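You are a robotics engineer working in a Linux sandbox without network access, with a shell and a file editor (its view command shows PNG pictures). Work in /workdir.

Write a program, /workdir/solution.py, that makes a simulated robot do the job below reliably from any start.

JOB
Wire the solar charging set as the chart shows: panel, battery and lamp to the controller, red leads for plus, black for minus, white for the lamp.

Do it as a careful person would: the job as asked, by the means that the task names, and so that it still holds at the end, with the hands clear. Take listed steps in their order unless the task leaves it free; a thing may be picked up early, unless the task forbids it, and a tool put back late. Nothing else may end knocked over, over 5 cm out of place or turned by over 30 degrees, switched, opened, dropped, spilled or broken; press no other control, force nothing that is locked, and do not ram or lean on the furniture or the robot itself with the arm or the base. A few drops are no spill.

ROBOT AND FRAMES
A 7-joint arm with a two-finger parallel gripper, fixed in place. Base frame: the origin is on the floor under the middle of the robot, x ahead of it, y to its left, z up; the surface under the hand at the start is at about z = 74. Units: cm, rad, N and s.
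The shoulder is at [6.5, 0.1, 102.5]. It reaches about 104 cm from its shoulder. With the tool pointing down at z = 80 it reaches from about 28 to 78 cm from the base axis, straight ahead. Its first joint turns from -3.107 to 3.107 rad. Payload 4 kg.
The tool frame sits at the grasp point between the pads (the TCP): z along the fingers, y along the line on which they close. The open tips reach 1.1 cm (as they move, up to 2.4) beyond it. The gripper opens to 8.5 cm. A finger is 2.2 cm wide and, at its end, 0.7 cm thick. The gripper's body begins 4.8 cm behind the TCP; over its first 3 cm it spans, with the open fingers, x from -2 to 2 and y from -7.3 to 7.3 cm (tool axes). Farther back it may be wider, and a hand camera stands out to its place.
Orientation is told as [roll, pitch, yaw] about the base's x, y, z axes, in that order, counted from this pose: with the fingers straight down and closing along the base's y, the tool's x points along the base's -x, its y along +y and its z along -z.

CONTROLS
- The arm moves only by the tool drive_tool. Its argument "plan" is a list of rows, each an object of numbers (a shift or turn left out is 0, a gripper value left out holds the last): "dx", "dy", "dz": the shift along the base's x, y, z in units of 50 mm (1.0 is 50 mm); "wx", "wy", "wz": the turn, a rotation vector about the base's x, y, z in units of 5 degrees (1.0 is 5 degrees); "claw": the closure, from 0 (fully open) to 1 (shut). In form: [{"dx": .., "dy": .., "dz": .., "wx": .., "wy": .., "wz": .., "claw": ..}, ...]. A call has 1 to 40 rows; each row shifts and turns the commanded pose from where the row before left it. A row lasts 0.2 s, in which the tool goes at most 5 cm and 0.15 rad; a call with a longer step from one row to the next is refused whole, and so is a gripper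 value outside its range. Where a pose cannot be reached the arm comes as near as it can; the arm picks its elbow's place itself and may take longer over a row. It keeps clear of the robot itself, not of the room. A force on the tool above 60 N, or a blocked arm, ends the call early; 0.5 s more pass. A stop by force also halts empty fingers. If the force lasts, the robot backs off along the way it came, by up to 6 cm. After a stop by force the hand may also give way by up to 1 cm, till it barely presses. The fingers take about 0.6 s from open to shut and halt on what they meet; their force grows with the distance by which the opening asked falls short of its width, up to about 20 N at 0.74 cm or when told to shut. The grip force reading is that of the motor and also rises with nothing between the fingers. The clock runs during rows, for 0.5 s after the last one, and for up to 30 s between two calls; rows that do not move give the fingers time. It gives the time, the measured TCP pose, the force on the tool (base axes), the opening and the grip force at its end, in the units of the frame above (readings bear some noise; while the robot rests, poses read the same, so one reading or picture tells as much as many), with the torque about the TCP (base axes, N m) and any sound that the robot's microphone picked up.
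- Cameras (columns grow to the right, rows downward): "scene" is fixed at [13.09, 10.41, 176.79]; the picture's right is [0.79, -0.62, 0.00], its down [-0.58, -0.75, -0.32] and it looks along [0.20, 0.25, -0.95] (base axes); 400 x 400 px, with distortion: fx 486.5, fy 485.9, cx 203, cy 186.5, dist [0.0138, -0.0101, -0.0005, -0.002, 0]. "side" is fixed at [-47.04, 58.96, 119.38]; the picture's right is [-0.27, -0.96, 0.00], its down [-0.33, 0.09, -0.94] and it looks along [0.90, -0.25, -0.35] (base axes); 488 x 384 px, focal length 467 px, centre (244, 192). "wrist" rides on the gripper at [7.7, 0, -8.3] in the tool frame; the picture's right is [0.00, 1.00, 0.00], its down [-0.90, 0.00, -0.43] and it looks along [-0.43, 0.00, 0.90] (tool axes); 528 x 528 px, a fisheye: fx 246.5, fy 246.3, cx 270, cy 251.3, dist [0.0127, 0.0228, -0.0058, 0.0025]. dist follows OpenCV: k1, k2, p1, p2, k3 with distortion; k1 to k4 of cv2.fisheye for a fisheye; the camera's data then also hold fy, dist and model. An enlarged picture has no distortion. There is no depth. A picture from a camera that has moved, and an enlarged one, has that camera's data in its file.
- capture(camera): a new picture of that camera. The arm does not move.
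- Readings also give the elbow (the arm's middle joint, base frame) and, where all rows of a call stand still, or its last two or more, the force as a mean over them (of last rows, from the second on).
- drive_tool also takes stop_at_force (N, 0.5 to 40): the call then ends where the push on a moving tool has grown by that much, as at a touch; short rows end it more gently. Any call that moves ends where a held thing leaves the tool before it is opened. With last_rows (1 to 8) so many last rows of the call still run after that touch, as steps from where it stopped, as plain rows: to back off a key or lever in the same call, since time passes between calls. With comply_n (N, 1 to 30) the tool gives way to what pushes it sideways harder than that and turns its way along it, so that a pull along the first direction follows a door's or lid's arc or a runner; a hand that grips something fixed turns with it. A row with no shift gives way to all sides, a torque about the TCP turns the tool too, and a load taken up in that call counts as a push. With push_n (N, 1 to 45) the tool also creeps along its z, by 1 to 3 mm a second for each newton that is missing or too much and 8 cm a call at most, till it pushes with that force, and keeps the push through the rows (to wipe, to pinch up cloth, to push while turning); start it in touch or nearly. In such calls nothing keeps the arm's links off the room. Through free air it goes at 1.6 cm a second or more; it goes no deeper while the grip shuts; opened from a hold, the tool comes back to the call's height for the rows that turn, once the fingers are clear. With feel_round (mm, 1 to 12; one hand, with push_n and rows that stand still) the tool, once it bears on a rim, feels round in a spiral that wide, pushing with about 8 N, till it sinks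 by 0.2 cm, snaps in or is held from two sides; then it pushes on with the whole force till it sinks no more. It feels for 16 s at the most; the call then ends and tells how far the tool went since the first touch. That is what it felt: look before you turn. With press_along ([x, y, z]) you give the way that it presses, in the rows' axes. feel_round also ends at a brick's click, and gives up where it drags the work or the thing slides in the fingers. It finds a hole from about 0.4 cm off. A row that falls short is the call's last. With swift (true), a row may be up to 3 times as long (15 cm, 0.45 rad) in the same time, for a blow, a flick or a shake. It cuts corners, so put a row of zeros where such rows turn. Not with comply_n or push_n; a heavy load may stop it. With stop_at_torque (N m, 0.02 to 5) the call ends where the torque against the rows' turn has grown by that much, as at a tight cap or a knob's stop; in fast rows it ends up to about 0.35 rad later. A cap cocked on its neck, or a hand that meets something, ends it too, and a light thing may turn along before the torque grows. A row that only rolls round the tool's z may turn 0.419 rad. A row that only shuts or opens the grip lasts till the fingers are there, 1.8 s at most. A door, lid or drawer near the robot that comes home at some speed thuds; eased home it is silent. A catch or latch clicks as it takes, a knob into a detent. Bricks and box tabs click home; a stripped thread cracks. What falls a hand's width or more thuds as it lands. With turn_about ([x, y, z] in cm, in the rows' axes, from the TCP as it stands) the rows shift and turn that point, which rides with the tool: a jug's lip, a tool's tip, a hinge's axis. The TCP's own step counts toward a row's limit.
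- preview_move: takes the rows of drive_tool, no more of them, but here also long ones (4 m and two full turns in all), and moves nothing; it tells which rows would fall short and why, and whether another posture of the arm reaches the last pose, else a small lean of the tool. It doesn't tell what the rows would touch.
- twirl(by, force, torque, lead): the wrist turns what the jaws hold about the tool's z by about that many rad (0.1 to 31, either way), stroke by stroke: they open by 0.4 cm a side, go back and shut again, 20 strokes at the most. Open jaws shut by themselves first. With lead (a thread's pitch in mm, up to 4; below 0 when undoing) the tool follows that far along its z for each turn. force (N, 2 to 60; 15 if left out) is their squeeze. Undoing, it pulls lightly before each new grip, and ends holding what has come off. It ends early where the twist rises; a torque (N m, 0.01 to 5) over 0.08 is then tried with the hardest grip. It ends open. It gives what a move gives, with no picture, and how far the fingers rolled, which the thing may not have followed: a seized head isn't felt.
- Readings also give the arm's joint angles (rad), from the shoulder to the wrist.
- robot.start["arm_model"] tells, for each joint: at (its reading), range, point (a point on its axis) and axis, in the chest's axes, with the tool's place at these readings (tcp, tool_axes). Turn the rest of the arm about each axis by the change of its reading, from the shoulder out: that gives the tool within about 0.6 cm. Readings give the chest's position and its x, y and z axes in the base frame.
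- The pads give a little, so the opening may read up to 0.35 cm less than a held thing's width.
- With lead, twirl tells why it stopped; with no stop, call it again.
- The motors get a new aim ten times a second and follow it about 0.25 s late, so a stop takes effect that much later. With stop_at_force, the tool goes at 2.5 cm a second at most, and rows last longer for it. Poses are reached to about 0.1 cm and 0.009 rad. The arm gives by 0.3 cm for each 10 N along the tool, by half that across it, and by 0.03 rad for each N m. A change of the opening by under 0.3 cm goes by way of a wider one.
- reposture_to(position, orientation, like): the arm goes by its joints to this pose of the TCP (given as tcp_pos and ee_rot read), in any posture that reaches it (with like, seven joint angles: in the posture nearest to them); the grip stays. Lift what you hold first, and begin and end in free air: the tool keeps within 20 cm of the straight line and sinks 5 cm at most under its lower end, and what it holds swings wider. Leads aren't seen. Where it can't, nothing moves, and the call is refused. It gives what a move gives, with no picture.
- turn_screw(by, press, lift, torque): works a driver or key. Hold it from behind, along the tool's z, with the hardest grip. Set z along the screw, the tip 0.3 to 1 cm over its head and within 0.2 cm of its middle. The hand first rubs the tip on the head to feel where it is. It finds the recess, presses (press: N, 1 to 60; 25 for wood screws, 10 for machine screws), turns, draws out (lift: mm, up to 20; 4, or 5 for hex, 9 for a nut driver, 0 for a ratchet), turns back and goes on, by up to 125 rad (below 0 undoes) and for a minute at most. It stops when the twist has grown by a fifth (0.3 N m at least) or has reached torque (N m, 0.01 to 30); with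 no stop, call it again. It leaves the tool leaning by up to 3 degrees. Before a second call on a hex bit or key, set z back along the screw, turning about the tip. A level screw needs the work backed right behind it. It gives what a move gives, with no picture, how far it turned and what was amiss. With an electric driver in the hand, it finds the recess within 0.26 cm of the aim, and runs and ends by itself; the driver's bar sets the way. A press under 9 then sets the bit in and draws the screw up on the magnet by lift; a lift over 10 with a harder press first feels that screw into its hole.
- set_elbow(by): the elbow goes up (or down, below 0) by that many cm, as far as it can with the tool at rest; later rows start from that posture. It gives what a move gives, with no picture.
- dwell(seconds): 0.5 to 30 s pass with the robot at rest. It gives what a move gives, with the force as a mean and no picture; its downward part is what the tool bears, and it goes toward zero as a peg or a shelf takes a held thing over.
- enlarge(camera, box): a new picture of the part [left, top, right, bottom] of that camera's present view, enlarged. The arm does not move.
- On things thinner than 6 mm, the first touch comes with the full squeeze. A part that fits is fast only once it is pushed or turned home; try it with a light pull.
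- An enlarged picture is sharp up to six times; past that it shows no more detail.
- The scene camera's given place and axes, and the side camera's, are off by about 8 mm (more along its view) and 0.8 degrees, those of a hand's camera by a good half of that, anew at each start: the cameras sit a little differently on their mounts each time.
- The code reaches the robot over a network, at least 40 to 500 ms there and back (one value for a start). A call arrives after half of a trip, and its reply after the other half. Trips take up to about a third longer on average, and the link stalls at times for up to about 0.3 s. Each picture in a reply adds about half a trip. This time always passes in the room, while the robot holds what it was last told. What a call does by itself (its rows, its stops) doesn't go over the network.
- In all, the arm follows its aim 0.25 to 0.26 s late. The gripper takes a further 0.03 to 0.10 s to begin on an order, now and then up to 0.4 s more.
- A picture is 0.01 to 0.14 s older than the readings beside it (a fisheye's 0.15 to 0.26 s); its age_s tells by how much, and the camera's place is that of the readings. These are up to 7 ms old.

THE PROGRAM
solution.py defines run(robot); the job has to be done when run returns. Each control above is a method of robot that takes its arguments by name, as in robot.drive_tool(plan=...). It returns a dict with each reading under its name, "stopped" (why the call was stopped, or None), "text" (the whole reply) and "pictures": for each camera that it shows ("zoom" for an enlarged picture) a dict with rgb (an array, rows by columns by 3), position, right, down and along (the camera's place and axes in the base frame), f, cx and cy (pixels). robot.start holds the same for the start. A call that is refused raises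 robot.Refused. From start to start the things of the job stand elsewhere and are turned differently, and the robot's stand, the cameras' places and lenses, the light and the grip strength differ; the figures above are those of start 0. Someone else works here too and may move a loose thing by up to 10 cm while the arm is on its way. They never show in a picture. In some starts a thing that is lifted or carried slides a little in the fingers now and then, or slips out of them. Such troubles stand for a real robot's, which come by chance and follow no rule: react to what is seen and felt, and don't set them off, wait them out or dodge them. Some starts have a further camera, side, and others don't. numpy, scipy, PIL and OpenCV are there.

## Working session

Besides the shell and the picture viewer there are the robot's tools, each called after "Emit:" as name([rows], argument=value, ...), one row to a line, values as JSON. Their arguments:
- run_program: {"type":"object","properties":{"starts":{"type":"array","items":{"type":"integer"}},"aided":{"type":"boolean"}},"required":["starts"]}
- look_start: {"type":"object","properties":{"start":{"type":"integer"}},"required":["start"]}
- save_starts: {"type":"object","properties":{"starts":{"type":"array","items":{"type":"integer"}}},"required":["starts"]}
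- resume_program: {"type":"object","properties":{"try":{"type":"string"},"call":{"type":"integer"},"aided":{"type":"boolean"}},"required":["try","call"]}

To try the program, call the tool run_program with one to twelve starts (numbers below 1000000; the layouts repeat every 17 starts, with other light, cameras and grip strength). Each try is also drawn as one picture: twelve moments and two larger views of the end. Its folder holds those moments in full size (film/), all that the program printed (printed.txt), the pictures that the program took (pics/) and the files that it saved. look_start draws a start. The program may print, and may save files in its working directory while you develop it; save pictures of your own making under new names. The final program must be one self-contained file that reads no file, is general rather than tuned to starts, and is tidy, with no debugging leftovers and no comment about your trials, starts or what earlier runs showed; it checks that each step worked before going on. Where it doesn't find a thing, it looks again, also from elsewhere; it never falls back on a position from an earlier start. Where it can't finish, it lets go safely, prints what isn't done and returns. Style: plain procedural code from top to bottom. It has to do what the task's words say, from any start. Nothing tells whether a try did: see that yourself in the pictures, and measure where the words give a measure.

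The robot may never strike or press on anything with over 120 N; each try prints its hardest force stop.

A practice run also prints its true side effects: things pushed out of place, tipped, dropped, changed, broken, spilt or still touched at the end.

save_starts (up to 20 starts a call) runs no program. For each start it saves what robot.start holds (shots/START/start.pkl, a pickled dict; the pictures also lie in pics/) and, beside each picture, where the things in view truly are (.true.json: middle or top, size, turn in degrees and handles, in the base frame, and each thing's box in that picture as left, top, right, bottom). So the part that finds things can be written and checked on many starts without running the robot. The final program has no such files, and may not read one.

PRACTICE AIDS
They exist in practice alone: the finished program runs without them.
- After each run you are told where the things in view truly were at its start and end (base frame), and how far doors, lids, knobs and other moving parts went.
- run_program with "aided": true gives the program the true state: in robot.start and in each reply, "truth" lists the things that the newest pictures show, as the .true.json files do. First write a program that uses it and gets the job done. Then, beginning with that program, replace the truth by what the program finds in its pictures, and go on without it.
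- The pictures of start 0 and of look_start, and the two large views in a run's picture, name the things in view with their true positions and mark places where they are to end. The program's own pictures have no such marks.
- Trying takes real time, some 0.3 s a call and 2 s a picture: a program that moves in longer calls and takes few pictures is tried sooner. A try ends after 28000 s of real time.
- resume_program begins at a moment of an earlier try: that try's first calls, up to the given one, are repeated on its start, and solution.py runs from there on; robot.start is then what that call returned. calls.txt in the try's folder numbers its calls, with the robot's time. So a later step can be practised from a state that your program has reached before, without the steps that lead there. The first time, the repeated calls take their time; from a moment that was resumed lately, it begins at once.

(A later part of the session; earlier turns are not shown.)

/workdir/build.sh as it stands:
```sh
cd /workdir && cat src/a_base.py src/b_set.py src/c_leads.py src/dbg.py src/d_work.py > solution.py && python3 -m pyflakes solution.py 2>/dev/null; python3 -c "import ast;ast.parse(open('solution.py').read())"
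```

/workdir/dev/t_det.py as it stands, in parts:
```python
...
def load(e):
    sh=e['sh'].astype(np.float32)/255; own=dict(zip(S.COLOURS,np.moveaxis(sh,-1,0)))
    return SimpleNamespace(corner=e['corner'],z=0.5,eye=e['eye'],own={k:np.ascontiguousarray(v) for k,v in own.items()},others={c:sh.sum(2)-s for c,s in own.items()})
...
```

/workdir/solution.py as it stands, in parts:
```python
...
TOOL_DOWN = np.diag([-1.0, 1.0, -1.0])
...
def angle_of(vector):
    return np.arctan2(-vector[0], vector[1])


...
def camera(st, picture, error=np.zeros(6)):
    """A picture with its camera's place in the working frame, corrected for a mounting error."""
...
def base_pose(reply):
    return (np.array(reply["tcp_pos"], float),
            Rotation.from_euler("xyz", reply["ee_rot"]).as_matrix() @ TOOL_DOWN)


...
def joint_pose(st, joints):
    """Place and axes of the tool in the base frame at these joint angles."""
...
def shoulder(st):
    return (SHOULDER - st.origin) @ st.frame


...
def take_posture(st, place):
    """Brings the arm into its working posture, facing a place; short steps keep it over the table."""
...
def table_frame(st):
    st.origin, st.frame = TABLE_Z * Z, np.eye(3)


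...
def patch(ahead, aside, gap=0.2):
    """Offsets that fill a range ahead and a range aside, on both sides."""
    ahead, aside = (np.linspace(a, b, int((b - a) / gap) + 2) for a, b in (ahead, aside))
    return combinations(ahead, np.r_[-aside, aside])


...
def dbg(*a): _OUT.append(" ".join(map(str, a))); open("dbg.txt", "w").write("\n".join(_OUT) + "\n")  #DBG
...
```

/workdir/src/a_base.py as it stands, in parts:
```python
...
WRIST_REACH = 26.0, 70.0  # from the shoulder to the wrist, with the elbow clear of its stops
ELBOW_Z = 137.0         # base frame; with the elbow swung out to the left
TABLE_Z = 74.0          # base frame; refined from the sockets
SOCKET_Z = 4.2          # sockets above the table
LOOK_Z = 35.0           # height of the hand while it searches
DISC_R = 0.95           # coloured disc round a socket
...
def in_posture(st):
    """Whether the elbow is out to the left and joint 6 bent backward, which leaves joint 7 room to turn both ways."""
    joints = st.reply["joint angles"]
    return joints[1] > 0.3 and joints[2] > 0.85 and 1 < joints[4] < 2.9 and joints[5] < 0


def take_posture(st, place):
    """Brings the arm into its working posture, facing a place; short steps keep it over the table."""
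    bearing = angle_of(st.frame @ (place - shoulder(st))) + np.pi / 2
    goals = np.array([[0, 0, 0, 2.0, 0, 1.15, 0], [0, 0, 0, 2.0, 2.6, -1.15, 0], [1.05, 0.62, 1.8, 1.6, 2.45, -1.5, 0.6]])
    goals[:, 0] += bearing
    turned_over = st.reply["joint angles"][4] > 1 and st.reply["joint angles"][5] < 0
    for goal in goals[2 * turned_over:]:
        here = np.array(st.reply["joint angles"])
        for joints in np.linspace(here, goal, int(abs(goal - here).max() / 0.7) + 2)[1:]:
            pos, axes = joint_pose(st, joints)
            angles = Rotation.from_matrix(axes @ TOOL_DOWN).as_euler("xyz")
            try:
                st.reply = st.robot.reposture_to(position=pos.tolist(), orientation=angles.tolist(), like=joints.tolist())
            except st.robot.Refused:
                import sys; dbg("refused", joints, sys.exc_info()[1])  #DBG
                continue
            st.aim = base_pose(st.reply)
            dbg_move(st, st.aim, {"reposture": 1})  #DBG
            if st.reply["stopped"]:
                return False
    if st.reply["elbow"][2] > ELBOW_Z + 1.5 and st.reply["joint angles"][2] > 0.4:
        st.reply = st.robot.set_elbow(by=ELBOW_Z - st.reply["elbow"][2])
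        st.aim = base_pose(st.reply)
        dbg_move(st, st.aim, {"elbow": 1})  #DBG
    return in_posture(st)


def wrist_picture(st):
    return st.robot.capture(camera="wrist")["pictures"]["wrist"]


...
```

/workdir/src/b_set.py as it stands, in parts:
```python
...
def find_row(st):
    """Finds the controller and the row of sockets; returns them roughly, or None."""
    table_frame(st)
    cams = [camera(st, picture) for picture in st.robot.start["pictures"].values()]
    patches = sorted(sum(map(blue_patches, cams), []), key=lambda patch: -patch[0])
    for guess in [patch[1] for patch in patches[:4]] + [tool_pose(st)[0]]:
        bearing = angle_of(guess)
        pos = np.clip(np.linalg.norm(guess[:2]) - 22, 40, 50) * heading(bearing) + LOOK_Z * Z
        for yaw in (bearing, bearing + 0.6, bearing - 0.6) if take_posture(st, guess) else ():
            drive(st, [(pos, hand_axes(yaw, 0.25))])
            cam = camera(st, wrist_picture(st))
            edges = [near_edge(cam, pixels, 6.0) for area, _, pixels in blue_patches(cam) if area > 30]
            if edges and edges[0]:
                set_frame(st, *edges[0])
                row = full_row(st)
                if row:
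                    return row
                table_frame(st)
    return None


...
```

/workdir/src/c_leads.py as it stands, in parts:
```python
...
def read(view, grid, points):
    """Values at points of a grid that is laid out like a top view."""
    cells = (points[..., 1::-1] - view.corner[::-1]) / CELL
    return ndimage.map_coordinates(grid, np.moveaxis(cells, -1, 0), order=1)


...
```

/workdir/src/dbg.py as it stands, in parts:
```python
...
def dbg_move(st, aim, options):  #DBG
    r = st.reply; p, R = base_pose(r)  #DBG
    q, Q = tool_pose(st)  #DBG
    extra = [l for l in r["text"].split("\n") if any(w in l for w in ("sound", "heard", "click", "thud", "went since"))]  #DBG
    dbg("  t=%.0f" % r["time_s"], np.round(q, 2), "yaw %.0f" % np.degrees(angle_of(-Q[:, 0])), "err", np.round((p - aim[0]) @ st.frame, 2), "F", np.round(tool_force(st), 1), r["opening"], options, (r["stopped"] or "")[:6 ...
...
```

Emit:
run_program(starts=[113,108])

```text
start 113: the program ran to its end; ended at 541 s after 201 calls; force stops 0; side effects: none; picture: runs/020_start113/film.png
truly, at the start (base frame, cm): red patch lead middle [4.9, 51.5, 74.3]; red lead plug middle [12.1, 59.3, 74.6], turned -61.0 degrees; red lead plug middle [15.4, 53.3, 74.6], turned -61.0 degrees; black patch lead middle [15.6, 46.9, 74.3]; black lead plug middle [23.8, 53.8, 74.6], turned -68.0 degrees; black lead plug middle [26.3, 47.5, 74.6], turned -68.0 degrees; white patch lead middle [27.0, 30.1, 74.3]; white lead plug middle [29.7, 41.6, 74.6], turned -30.0 degrees; white lead plug middle [35.6, 38.2, 74.6], turned -30.0 degrees; black patch lead middle [35.4, 26.9, 74.3]; black lead plug middle [40.8, 36.2, 74.6], turned -49.0 degrees; black lead plug middle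 [45.2, 31.0, 74.6], turned -49.0 degrees; red patch lead middle [40.9, 11.6, 74.3]; red lead plug middle [41.4, 22.3, 74.6], turned -21.0 degrees; red lead plug middle [47.8, 19.9, 74.6], turned -21.0 degrees; red lamp block middle [-6.1, 57.7, 76.3], turned -45.0 degrees
truly, at the end (base frame, cm): red patch lead middle [17.6, 52.9, 76.2]; red lead plug middle [20.3, 63.8, 78.2], turned -45.0 degrees; red lead plug middle [28.8, 55.4, 78.2], turned -45.0 degrees; black patch lead middle [20.2, 50.2, 76.3]; black lead plug middle [22.8, 61.3, 78.2], turned -45.0 degrees; black lead plug middle [31.3, 52.8, 78.2], turned -45.0 degrees; white patch lead middle [27.0, 30.1, 74.3]; white lead plug middle [29.7, 41.6, 74.6], turned -30.0 degrees; white lead plug middle [35.6, 38.2, 74.6], turned -30.0 degrees; black patch lead middle [35.4, 26.9, 74.3]; black lead plug middle [40.8, 36.2, 74.6], turned -49.0 degrees; black lead plug middle [45.2, 31.0, 74.6], turned -49.0 degrees; red patch lead middle [40.9, 11.6, 74.3]; red lead plug middle [41.4, 22.3, 74.6], turned -21.0 degrees; red lead plug middle [47.8, 19.9, 74.6], turned -21.0 degrees; link block middle [3.1, 66.9, 75.9], turned -45.0 degrees
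 b-3 r-18 b-15 r~ r-7 P-18 P-15 P-7 P-3
Not done: not wired to the controller: battery, lamp.

start 108: the program ran to its end; ended at 525 s after 163 calls; force stops 0; side effects: none; picture: runs/020_start108/film.png
truly, at the start (base frame, cm): red patch lead middle [35.1, 14.4, 74.3]; red lead plug middle [45.6, 16.5, 74.6], turned -97.0 degrees; red lead plug middle [44.8, 9.7, 74.6], turned -97.0 degrees; black patch lead middle [40.1, 3.7, 74.3]; black lead plug middle [50.3, 0.4, 74.6], turned -127.0 degrees; black lead plug middle [46.2, -5.1, 74.6], turned -127.0 degrees; white patch lead middle [32.7, -19.5, 74.3]; white lead plug middle [39.2, -9.6, 74.6], turned -50.0 degrees; white lead plug middle [43.6, -14.8, 74.6], turned -50.0 degrees; black patch lead middle [39.1, -29.7, 74.3]; black lead plug middle [47.1, -22.5, 74.6], turned -66.0 degrees; black lead plug middle [49.8, -28.8, 74.6], turned -66.0 degrees; red patch lead middle [33.6, -40.4, 74.3]; red lead plug middle [42.6, -34.6, 74.6], turned -75.0 degrees; red lead plug middle [44.3, -41.2, 74.6], turned -75.0 degrees
truly, at the end (base frame, cm): red patch lead middle [44.8, 4.7, 76.3]; red lead plug middle [54.5, 10.8, 78.2], turned -90.0 degrees; red lead plug middle [54.5, -1.2, 78.2], turned -90.0 degrees; black patch lead middle [44.8, 1.3, 76.2]; black lead plug middle [54.5, 7.2, 78.2], turned -90.0 degrees; black lead plug middle [54.5, -4.8, 78.2], turned -90.0 degrees; white patch lead middle [32.7, -19.5, 74.3]; white lead plug middle [39.2, -9.6, 74.6], turned -50.0 degrees; white lead plug middle [43.6, -14.8, 74.6], turned -50.0 degrees; black patch lead middle [39.1, -29.7, 74.3]; black lead plug middle [47.1, -22.5, 74.6], turned -66.0 degrees;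 black lead plug middle [49.8, -28.8, 74.6], turned -66.0 degrees; red patch lead middle [33.6, -40.4, 74.3]; red lead plug middle [42.6, -34.6, 74.6], turned -75.0 degrees; red lead plug middle [44.3, -41.2, 74.6], turned -75.0 degrees; link block middle [44.5, 25.1, 75.9], turned -90.0 degrees
 b-16 b-4 r-8 r-20 P-20 P-16 P-8 P-4
Not done: not wired to the controller: battery, lamp.
```

```bash
cd /workdir; for s in 113 108; do grep -E "^weak|^push|^pull|^inspect|^refused|elbow" runs/020_start$s/dbg.txt | cut -c1-330 | tr '\n' ';'; echo; done; sh build.sh
```

```text
refused [ 2.11107374  0.62        1.8         1.6         2.45       -1.5         0.6       ] it found no way there; nothing moved;  t=23 [24.15 36.39 27.3 ] yaw -43 err [0. 0. 0.] F [-0.1 -0.3  0.5] 8.5 {'elbow': 1}  [] [1.7, 0.4, 1.1, 1.7, 2.5, -1.4, 0.4];refused [ 2.11107374  0.62        1.8         1.6         2.45       -1.5         0.6       ] it found no way there; nothing moved;weak gap 0.34;weak gap 0.43;weak gap 0.41;weak gap 0.40;inspect -18 True 0.46;inspect -15 True 0.50;inspect -7 True 0.50;inspect -3 True 0.54;push: first 0.64 gap 0.17 heard 'heard: snap';pull: moved 0.03;push: first 0.67 gap 0.17 heard 'heard: snap';pull: moved 0.00;push: first 0.68 gap 0.18 heard 'heard: snap';pull: moved 0.01;push: first 0.74 gap 0.11 heard 'heard: snap';pull: moved 0.05;inspect -18 True -0.02;inspect -15 True -0.02;inspect -7 True -0.02;inspect -3 True -0.02;
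weak gap 0.27;weak gap 0.37;weak gap 0.48;weak gap 0.59;inspect -20 True 0.54;inspect -16 True 0.50;inspect -8 True 0.54;inspect -4 True 0.54;push: first 0.71 gap 0.20 heard 'heard: snap';pull: moved 0.02;push: first 0.66 gap 0.17 heard 'heard: snap';pull: moved 0.02;push: first 0.68 gap 0.19 heard 'heard: snap';pull: moved 0.00;push: first 0.64 gap 0.21 heard 'heard: snap';pull: moved 0.00;inspect -20 True -0.02;inspect -16 True -0.02;inspect -8 True -0.02;inspect -4 True 0.02;
```

```bash
cd /workdir; sed -n 8,45p runs/020_start113/dbg.txt | sed 's/F \[.*\] 8.5//' | cut -c1-170; python3 - <<'E'
import pickle,glob
s=pickle.load(open(sorted(glob.glob('shots/*/start.pkl'))[0],'rb'))
print(s['arm_model'])
E
```

```text
  t=20 [16.29 35.67 27.56] yaw -43 err [0. 0. 0.]  {'reposture': 1}  [] [1.3, 0.2, 0.5, 1.9, 2.6, -1.3, 0.2]
  t=22 [24.15 36.41 27.32] yaw -43 err [0. 0. 0.]  {'reposture': 1}  [] [1.7, 0.4, 1.1, 1.7, 2.5, -1.4, 0.4]
refused [ 2.11107374  0.62        1.8         1.6         2.45       -1.5         0.6       ] it found no way there; nothing moved
  t=23 [24.15 36.39 27.3 ] yaw -43 err [0. 0. 0.]  {'elbow': 1}  [] [1.7, 0.4, 1.1, 1.7, 2.5, -1.4, 0.4]
  t=26 [24.93 37.17 34.84] yaw -35 err [-0.15  0.03 -0.16]  {}  [] [2.0, 0.1, 1.0, 1.7, 3.1, -1.2, -0.0]
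  t=26 [  2.96 -17.98  34.5 ] yaw 10 err [ 0.04 -6.77 13.07]  {}  [] [2.0, 0.1, 1.0, 1.7, 3.1, -1.1, -0.0]
row [([-20.0, 0.0, 4.2], 'red'), ([-16.4, 0.0, 4.2], 'black'), ([-8.0, 0.0, 4.2], 'red'), ([-4.3, 0.0, 4.2], 'black'), ([-0.1, 0.0, 4.2], 'red'), ([3.5, 0.0, 4.2], 'black
  t=28 [  3.11 -16.73  34.52] yaw 10 err [ -1.32 -11.33  20.94]  {}  [] [2.0, 0.1, 1.0, 1.7, 3.1, -1.1, -0.0]
  t=29 [  3.11 -16.73  34.51] yaw 10 err [ 13.91 -12.16  20.68]  {}  [] [2.0, 0.1, 1.0, 1.7, 3.1, -1.1, -0.0]
  t=29 [  3.1  -16.74  34.51] yaw 10 err [ 12.06 -14.42  16.86]  {}  [] [2.0, 0.1, 1.0, 1.7, 3.1, -1.1, -0.0]
  t=30 [  3.11 -16.73  34.52] yaw 10 err [-12.26 -14.35  16.87]  {}  [] [2.0, 0.1, 1.0, 1.7, 3.1, -1.1, -0.0]
  t=31 [  5.42 -15.19  31.85] yaw 6 err [-14.47 -10.59  18.02]  {}  [] [1.8, 0.1, 0.9, 1.8, 3.0, -1.0, -0.0]
  t=32 [  5.43 -15.18  31.85] yaw 6 err [ 23.06 -10.74  17.78]  {}  [] [1.8, 0.1, 0.9, 1.8, 3.0, -1.0, -0.0]
  t=33 [  5.43 -15.18  31.85] yaw 6 err [  1.01 -10.21  12.82]  {}  [] [1.8, 0.1, 0.9, 1.8, 3.0, -1.0, -0.0]
  t=36 [26.49 -4.54 13.82] yaw -0 err [ 0.02 -0.1  -0.25]  {}  [] [0.9, 0.6, 0.5, 1.8, 2.5, -0.6, 0.8]
  t=38 [41.95 33.78 21.9 ] yaw -41 err [0. 0. 0.]  {'reposture': 1}  [] [1.5, 0.6, 1.1, 1.7, 2.5, -1.0, 0.7]
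refused [ 2.11107374  0.62        1.8         1.6         2.45       -1.5         0.6       ] it found no way there; nothing moved
  t=42 [25.15 37.25 34.99] yaw -34 err [ 0.07  0.11 -0.01]  {}  [] [2.2, 0.7, 2.0, 1.7, 2.4, -1.5, 0.7]
  t=44 [  2.91 -10.93  21.37] yaw 0 err [-0.01  0.27 -0.06]  {}  [] [2.0, 0.9, 1.7, 1.8, 2.1, -1.3, 0.7]
row [([-19.6, 0.0, 4.2], 'red'), ([-15.9, 0.0, 4.2], 'black'), ([-7.4, 0.0, 4.2], 'red'), ([-3.8, 0.0, 4.2], 'black'), ([0.5, 0.0, 4.2], 'red'), ([4.1, 0.0, 4.2], 'black'
  t=47 [ 4.73 -5.8  13.72] yaw 0 err [-0.15 -0.4   0.14]  {}  [] [1.9, 1.0, 1.5, 2.0, 1.8, -1.1, 0.9]
  t=50 [-10.25  -4.68  13.61] yaw 23 err [ 0.14 -0.11 -0.22]  {}  [] [2.0, 1.0, 1.4, 1.7, 1.8, -1.2, 0.9]
  t=53 [-8.56 -2.14 17.84] yaw -25 err [-0.03  0.17  0.19]  {}  [] [1.7, 1.1, 1.5, 1.1, 2.0, -1.7, -0.3]
  t=56 [15.93 -2.44 17.75] yaw 26 err [ 0.09 -0.06  0.1 ]  {}  [] [1.4, 1.0, 1.3, 1.4, 2.2, -1.5, 1.1]
  t=60 [20.39 -4.56 13.87] yaw -20 err [0.01 0.04 0.04]  {}  [] [1.6, 1.0, 1.5, 1.9, 1.8, -1.1, 0.7]
  t=64 [-17.33  -4.21  14.21] yaw -0 err [-0.11  0.23  0.14]  {}  [] [2.1, 1.2, 1.5, 1.4, 2.0, -1.3, 0.1]
  t=67 [ 5.03 -5.29 18.86] yaw 0 err [ 0.15 -0.32 -0.17]  {}  [] [1.7, 1.0, 1.5, 1.5, 2.1, -1.4, 0.6]
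  t=70 [26.99 -4.25 14.03] yaw 0 err [ 0.02  0.18 -0.04]  {}  [] [1.3, 0.9, 1.4, 1.8, 1.9, -1.2, 1.2]
survey 33 rms 0.0702213684515544 err [-0.511  -0.2675 -0.1722  0.0032 -0.0104  0.0007] -0.00030471889114816984 -0.41244836262896456
origin [34.1  51.42 73.92] -44.99780379128221 
 [[-18.5  -14.91  -6.52  -2.93   1.27   4.86   9.06  17.47  21.08  30.48]
 [ -0.01  -0.     0.    -0.01   0.     0.03  -0.03   0.02   0.02  -0.02]
 [  4.22   4.22   4.2    4.21   4.2    4.16   4.2    4.16   4.17   4.18]]
  t=84 [  5.33 -11.05  32.7 ] yaw 0 err [-0.08  0.13 -0.01]  {'stop_at_force': 4.0}  [] [1.6, 0.8, 1.4, 1.2, 2.4, -1.9, 0.4]
moves ['13.5 red [-21.2 -10.4  -0.3] f1.32 >-18', '17.0 red [-14.7 -12.3  -0.3] f1.38 >-7', '19.8 black [-9.1 -5.9 -0.4] f1.34 >-15', '12.0 black [-2.9 -8.6 -0.4] f1.34 >
  t=102 [-3.05 -0.87 18.8 ] yaw 0 err [-0.13  0.02  0.03]  {'stop_at_force': 4.0}  [] [1.6, 1.0, 1.3, 1.1, 2.2, -1.6, 0.2]
grip [-2.8  -8.56 -0.42] f1.39 cost 0.0/0.0 behind 0.2 lean 0.3 w 2.4 at [-2.9 -8.8 -0.4] to None
  t=104 [-3.05 -0.87 18.8 ] yaw 0 err [-0.13  0.02  0.03] F [ 0.  -0.1 -0. ] 2.32 {'claw': 0.7176470588235294}  [] [1.6, 1.0, 1.3, 1.1, 2.2, -1.6, 0.2]
{'at': [1.68093, 0.16965, -0.03403, 1.58441, 0.00576, 1.38666, 1.42628], 'range': [[-3.05433, 3.05433], [-2.19911, 2.19911], [-3.05433, 3.05433], [0.03491, 2.53073], [-3.05433, 3.05433], [-2.04204, 2.04204], [-3.05433, 3.05433]], 'point': [[6.0, 0.0, -12.84], [6.53, 0.06, 0.0], [6.78, 3.66, 20.74], [5.76, 7.1, 41.48], [2.17, 27.29, 37.68], [0.65, 37.59, 35.75], [0.63, 37.61, 19.0]], 'axis': [[0.0, 0.0, 1.0], [-0.9939, -0.11, 0.0], [0.0186, -0.1679, -0.9856], [-0.9897, -0.1432, 0.0057], [0.1418, -0.973, 0.1823], [-0.9895, -0.1442, 0.0], [0.0001, -0.0008, 1.0]], 'slides': [False, False, False, False, False, False, False], 'tcp':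 [0.63, 37.62, 4.8], 'tool_axes': [[-1.0, -0.0002, 0.0001], [-0.0002, 1.0, 0.0008], [-0.0001, 0.0008, -1.0]]}
```

```bash
cd /workdir; cat > src/z_probe.py <<'E'

def run(robot):
    pos, axes = base_pose(robot.start)
    st = SimpleNamespace(robot=robot, reply=robot.start, aim=(pos, axes), origin=pos, frame=axes, cam_error=np.zeros(6), heard="", failures=[], table=0.2)
    st.truths, st.story = [], ""
    table_frame(st)
    cams = [camera(st, picture) for picture in st.robot.start["pictures"].values()]
    guess = sorted(sum(map(blue_patches, cams), []), key=lambda patch: -patch[0])[0][1]
    take_posture(st, guess)
    dbg(st.reply["text"].replace("\n", "|")[-300:])
    bearing = angle_of(st.frame @ (guess - shoulder(st))) + np.pi / 2
    def to(j):
        j = np.array(j, float); j[0] += bearing
        pos, axes = joint_pose(st, j)
        try:
            st.reply = robot.reposture_to(position=pos.tolist(), orientation=Rotation.from_matrix(axes @ TOOL_DOWN).as_euler("xyz").tolist(), like=j.tolist())
            return "ok %s %s" % (np.round(st.reply["joint angles"], 1), np.round(pos))
        except robot.Refused as e:
            return "REFUSED %s" % np.round(pos)
    mid = [0.68, 0.41, 1.2, 1.73, 2.5, -1.38, 0.4]
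    for g in ([1.05, 0.62, 1.8, 1.6, 2.45, -1.5, 0.6], [0.87, 0.52, 1.5, 1.66, 2.47, -1.44, 0.5], [0.95, 0.75, 1.7, 1.45, 2.35, -1.55, 0.6], [0.85, 0.7, 1.55, 1.45, 2.35, -1.5, 0.6],
              [0.8, 0.62, 1.8, 1.6, 2.45, -1.5, 0.6], [1.05, 0.8, 1.8, 1.6, 2.25, -1.5, 0.7], [1.05, 0.62, 1.8, 1.6, 2.45, -1.5, 1.2]):
        r = to(g); dbg("goal", g, r)
        if r.startswith("ok"): dbg("   back", to(mid)[:8])
E
cat src/z_probe.py >> solution.py
```

```text
(no output)
```

Emit:
run_program(starts=[113])

```text
start 113: the program ran to its end; ended at 40 s after 22 calls; force stops 0; side effects: none; picture: runs/021_start113/film.png
truly, at the start (base frame, cm): red patch lead middle [4.9, 51.5, 74.3]; red lead plug middle [12.1, 59.3, 74.6], turned -61.0 degrees; red lead plug middle [15.4, 53.3, 74.6], turned -61.0 degrees; black patch lead middle [15.6, 46.9, 74.3]; black lead plug middle [23.8, 53.8, 74.6], turned -68.0 degrees; black lead plug middle [26.3, 47.5, 74.6], turned -68.0 degrees; white patch lead middle [27.0, 30.1, 74.3]; white lead plug middle [29.7, 41.6, 74.6], turned -30.0 degrees; white lead plug middle [35.6, 38.2, 74.6], turned -30.0 degrees; black patch lead middle [35.4, 26.9, 74.3]; black lead plug middle [40.8, 36.2, 74.6], turned -49.0 degrees; black lead plug middle [45.2, 31.0, 74.6], turned -49.0 degrees; red patch lead middle [40.9, 11.6, 74.3]; red lead plug middle [41.4, 22.3, 74.6], turned -21.0 degrees; red lead plug middle [47.8, 19.9, 74.6], turned -21.0 degrees; red lamp block middle [-6.1, 57.7, 76.3], turned -45.0 degrees
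truly, at the end (base frame, cm): red patch lead middle [4.9, 51.5, 74.3]; red lead plug middle [12.1, 59.3, 74.6], turned -61.0 degrees; red lead plug middle [15.4, 53.3, 74.6], turned -61.0 degrees; black patch lead middle [15.6, 46.9, 74.3]; black lead plug middle [23.8, 53.8, 74.6], turned -68.0 degrees; black lead plug middle [26.3, 47.5, 74.6], turned -68.0 degrees; white patch lead middle [27.0, 30.1, 74.3]; white lead plug middle [29.7, 41.6, 74.6], turned -30.0 degrees; white lead plug middle [35.6, 38.2, 74.6], turned -30.0 degrees; black patch lead middle [35.4, 26.9, 74.3]; black lead plug middle [40.8, 36.2, 74.6], turned -49.0 degrees; black lead plug middle [45.2, 31.0, 74.6], turned -49.0 degrees; red patch lead middle [40.9, 11.6, 74.3]; red lead plug middle [41.4, 22.3, 74.6], turned -21.0 degrees; red lead plug middle [47.8, 19.9, 74.6], turned -21.0 degrees; wiring chart middle [48.7, 69.4, 87.3], turned -53.0 degrees
```

```bash
cd /workdir; tail -n +9 runs/021_start113/dbg.txt | cut -c1-320; sh build.sh
```

```text
  t=22 [24.17 36.35 27.31] yaw -43 err [0. 0. 0.] F [-0.2  0.9 -1.2] 8.5 {'reposture': 1}  [] [1.7, 0.4, 1.1, 1.7, 2.5, -1.4, 0.4]
refused [ 2.11107374  0.62        1.8         1.6         2.45       -1.5         0.6       ] it found no way there; nothing moved
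  t=23 [24.15 36.34 27.29] yaw -44 err [0. 0. 0.] F [-0.7  0.1 -0.2] 8.5 {'elbow': 1}  [] [1.7, 0.4, 1.1, 1.7, 2.5, -1.4, 0.4]
: [-0.02, -0.03, -0.03]|opening: 8.5|grip_force: 0.0|joint angles: [1.716, 0.391, 1.126, 1.73, 2.527, -1.363, 0.368]|elbow: [4.61, 16.67, 141.23]|out of reach, approached as far as the arm can: row 1|chest position: [-0.0, 0.02, 102.47]|chest axes: [[1.0, 0.0, 0.0], [0.0, 1.0, 0.0], [0.0, 0.0, 1.0]]
goal [1.05, 0.62, 1.8, 1.6, 2.45, -1.5, 0.6] REFUSED [ 28.  37. 109.]
goal [0.87, 0.52, 1.5, 1.66, 2.47, -1.44, 0.5] REFUSED [ 27.  37. 104.]
goal [0.95, 0.75, 1.7, 1.45, 2.35, -1.55, 0.6] ok [ 2.   0.7  1.7  1.4  2.4 -1.5  0.6] [ 28.  44. 108.]
   back ok [ 1.7
goal [0.85, 0.7, 1.55, 1.45, 2.35, -1.5, 0.6] ok [ 1.9  0.7  1.5  1.4  2.4 -1.5  0.6] [ 29.  44. 106.]
   back ok [ 1.7
goal [0.8, 0.62, 1.8, 1.6, 2.45, -1.5, 0.6] ok [ 1.9  0.6  1.8  1.6  2.5 -1.5  0.6] [ 37.  31. 109.]
   back ok [ 1.7
goal [1.05, 0.8, 1.8, 1.6, 2.25, -1.5, 0.7] ok [ 2.1  0.8  1.8  1.6  2.3 -1.5  0.7] [ 25.  44. 105.]
   back ok [ 1.7
goal [1.05, 0.62, 1.8, 1.6, 2.45, -1.5, 1.2] REFUSED [ 28.  37. 109.]
```

```bash
cd /workdir && python3 - <<'E'
def sub(path, old, new):
    s=open(path).read(); assert s.count(old)==1,(path,old,s.count(old)); open(path,'w').write(s.replace(old,new))
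A,B,C,D=('src/%s.py'%n for n in ('a_base','b_set','c_leads','d_work'))
s=open(A).read()
i=s.index("def take_posture"); j=s.index("def wrist_picture")
s=s[:i]+'''def move_joints(st, joints):
    """Takes the arm to these joint angles; False, with nothing moved, if it finds no way there."""
    pos, axes = joint_pose(st, joints)
    angles = Rotation.from_matrix(axes @ TOOL_DOWN).as_euler("xyz")
    try:
        st.reply = st.robot.reposture_to(position=pos.tolist(), orientation=angles.tolist(), like=joints.tolist())
    except st.robot.Refused:
        dbg("refused", joints)  #DBG
        return False
    st.aim = base_pose(st.reply)
    dbg_move(st, st.aim, {"reposture": 1})  #DBG
    return True


def take_posture(st, place):
    """Brings the arm into its working posture, facing a place; short steps keep it over the table."""
    goals = np.array([[0, 0, 0, 2.0, 0, 1.15, 0],                # wrist in line with the arm
                      [0, 0, 0, 2.0, 2.6, -1.15, 0],             # wrist turned over
                      [1.05, 0.62, 1.8, 1.6, 2.45, -1.5, 0.6]])  # elbow swung out
    goals[:, 0] += angle_of(st.frame @ (place - shoulder(st))) + np.pi / 2
    farther_out = np.array([0, 0.18, 0, 0, -0.2, 0, 0.1])
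    turned_over = st.reply["joint angles"][4] > 1 and st.reply["joint angles"][5] < 0
    for goal in goals[2 * turned_over:]:
        here = np.array(st.reply["joint angles"])
        for joints in np.linspace(here, goal, int(abs(goal - here).max() / 0.7) + 2)[1:]:
            if (move_joints(st, joints) or move_joints(st, joints + farther_out)) and st.reply["stopped"]:
                return False
    return in_posture(st)


'''+s[j:]
s=s.replace("ELBOW_Z = 137.0         # base frame; with the elbow swung out to the left\n","")
s=s.replace("LOOK_Z = 35.0 ","LOOK_Z = 33.0 ")
open(A,'w').write(s)
sub(B,"np.clip(np.linalg.norm(guess[:2]) - 22, 40, 50)","np.clip(np.linalg.norm(guess[:2]) - 19, 44, 50)")
E
sh build.sh
```

```text
(no output)
```

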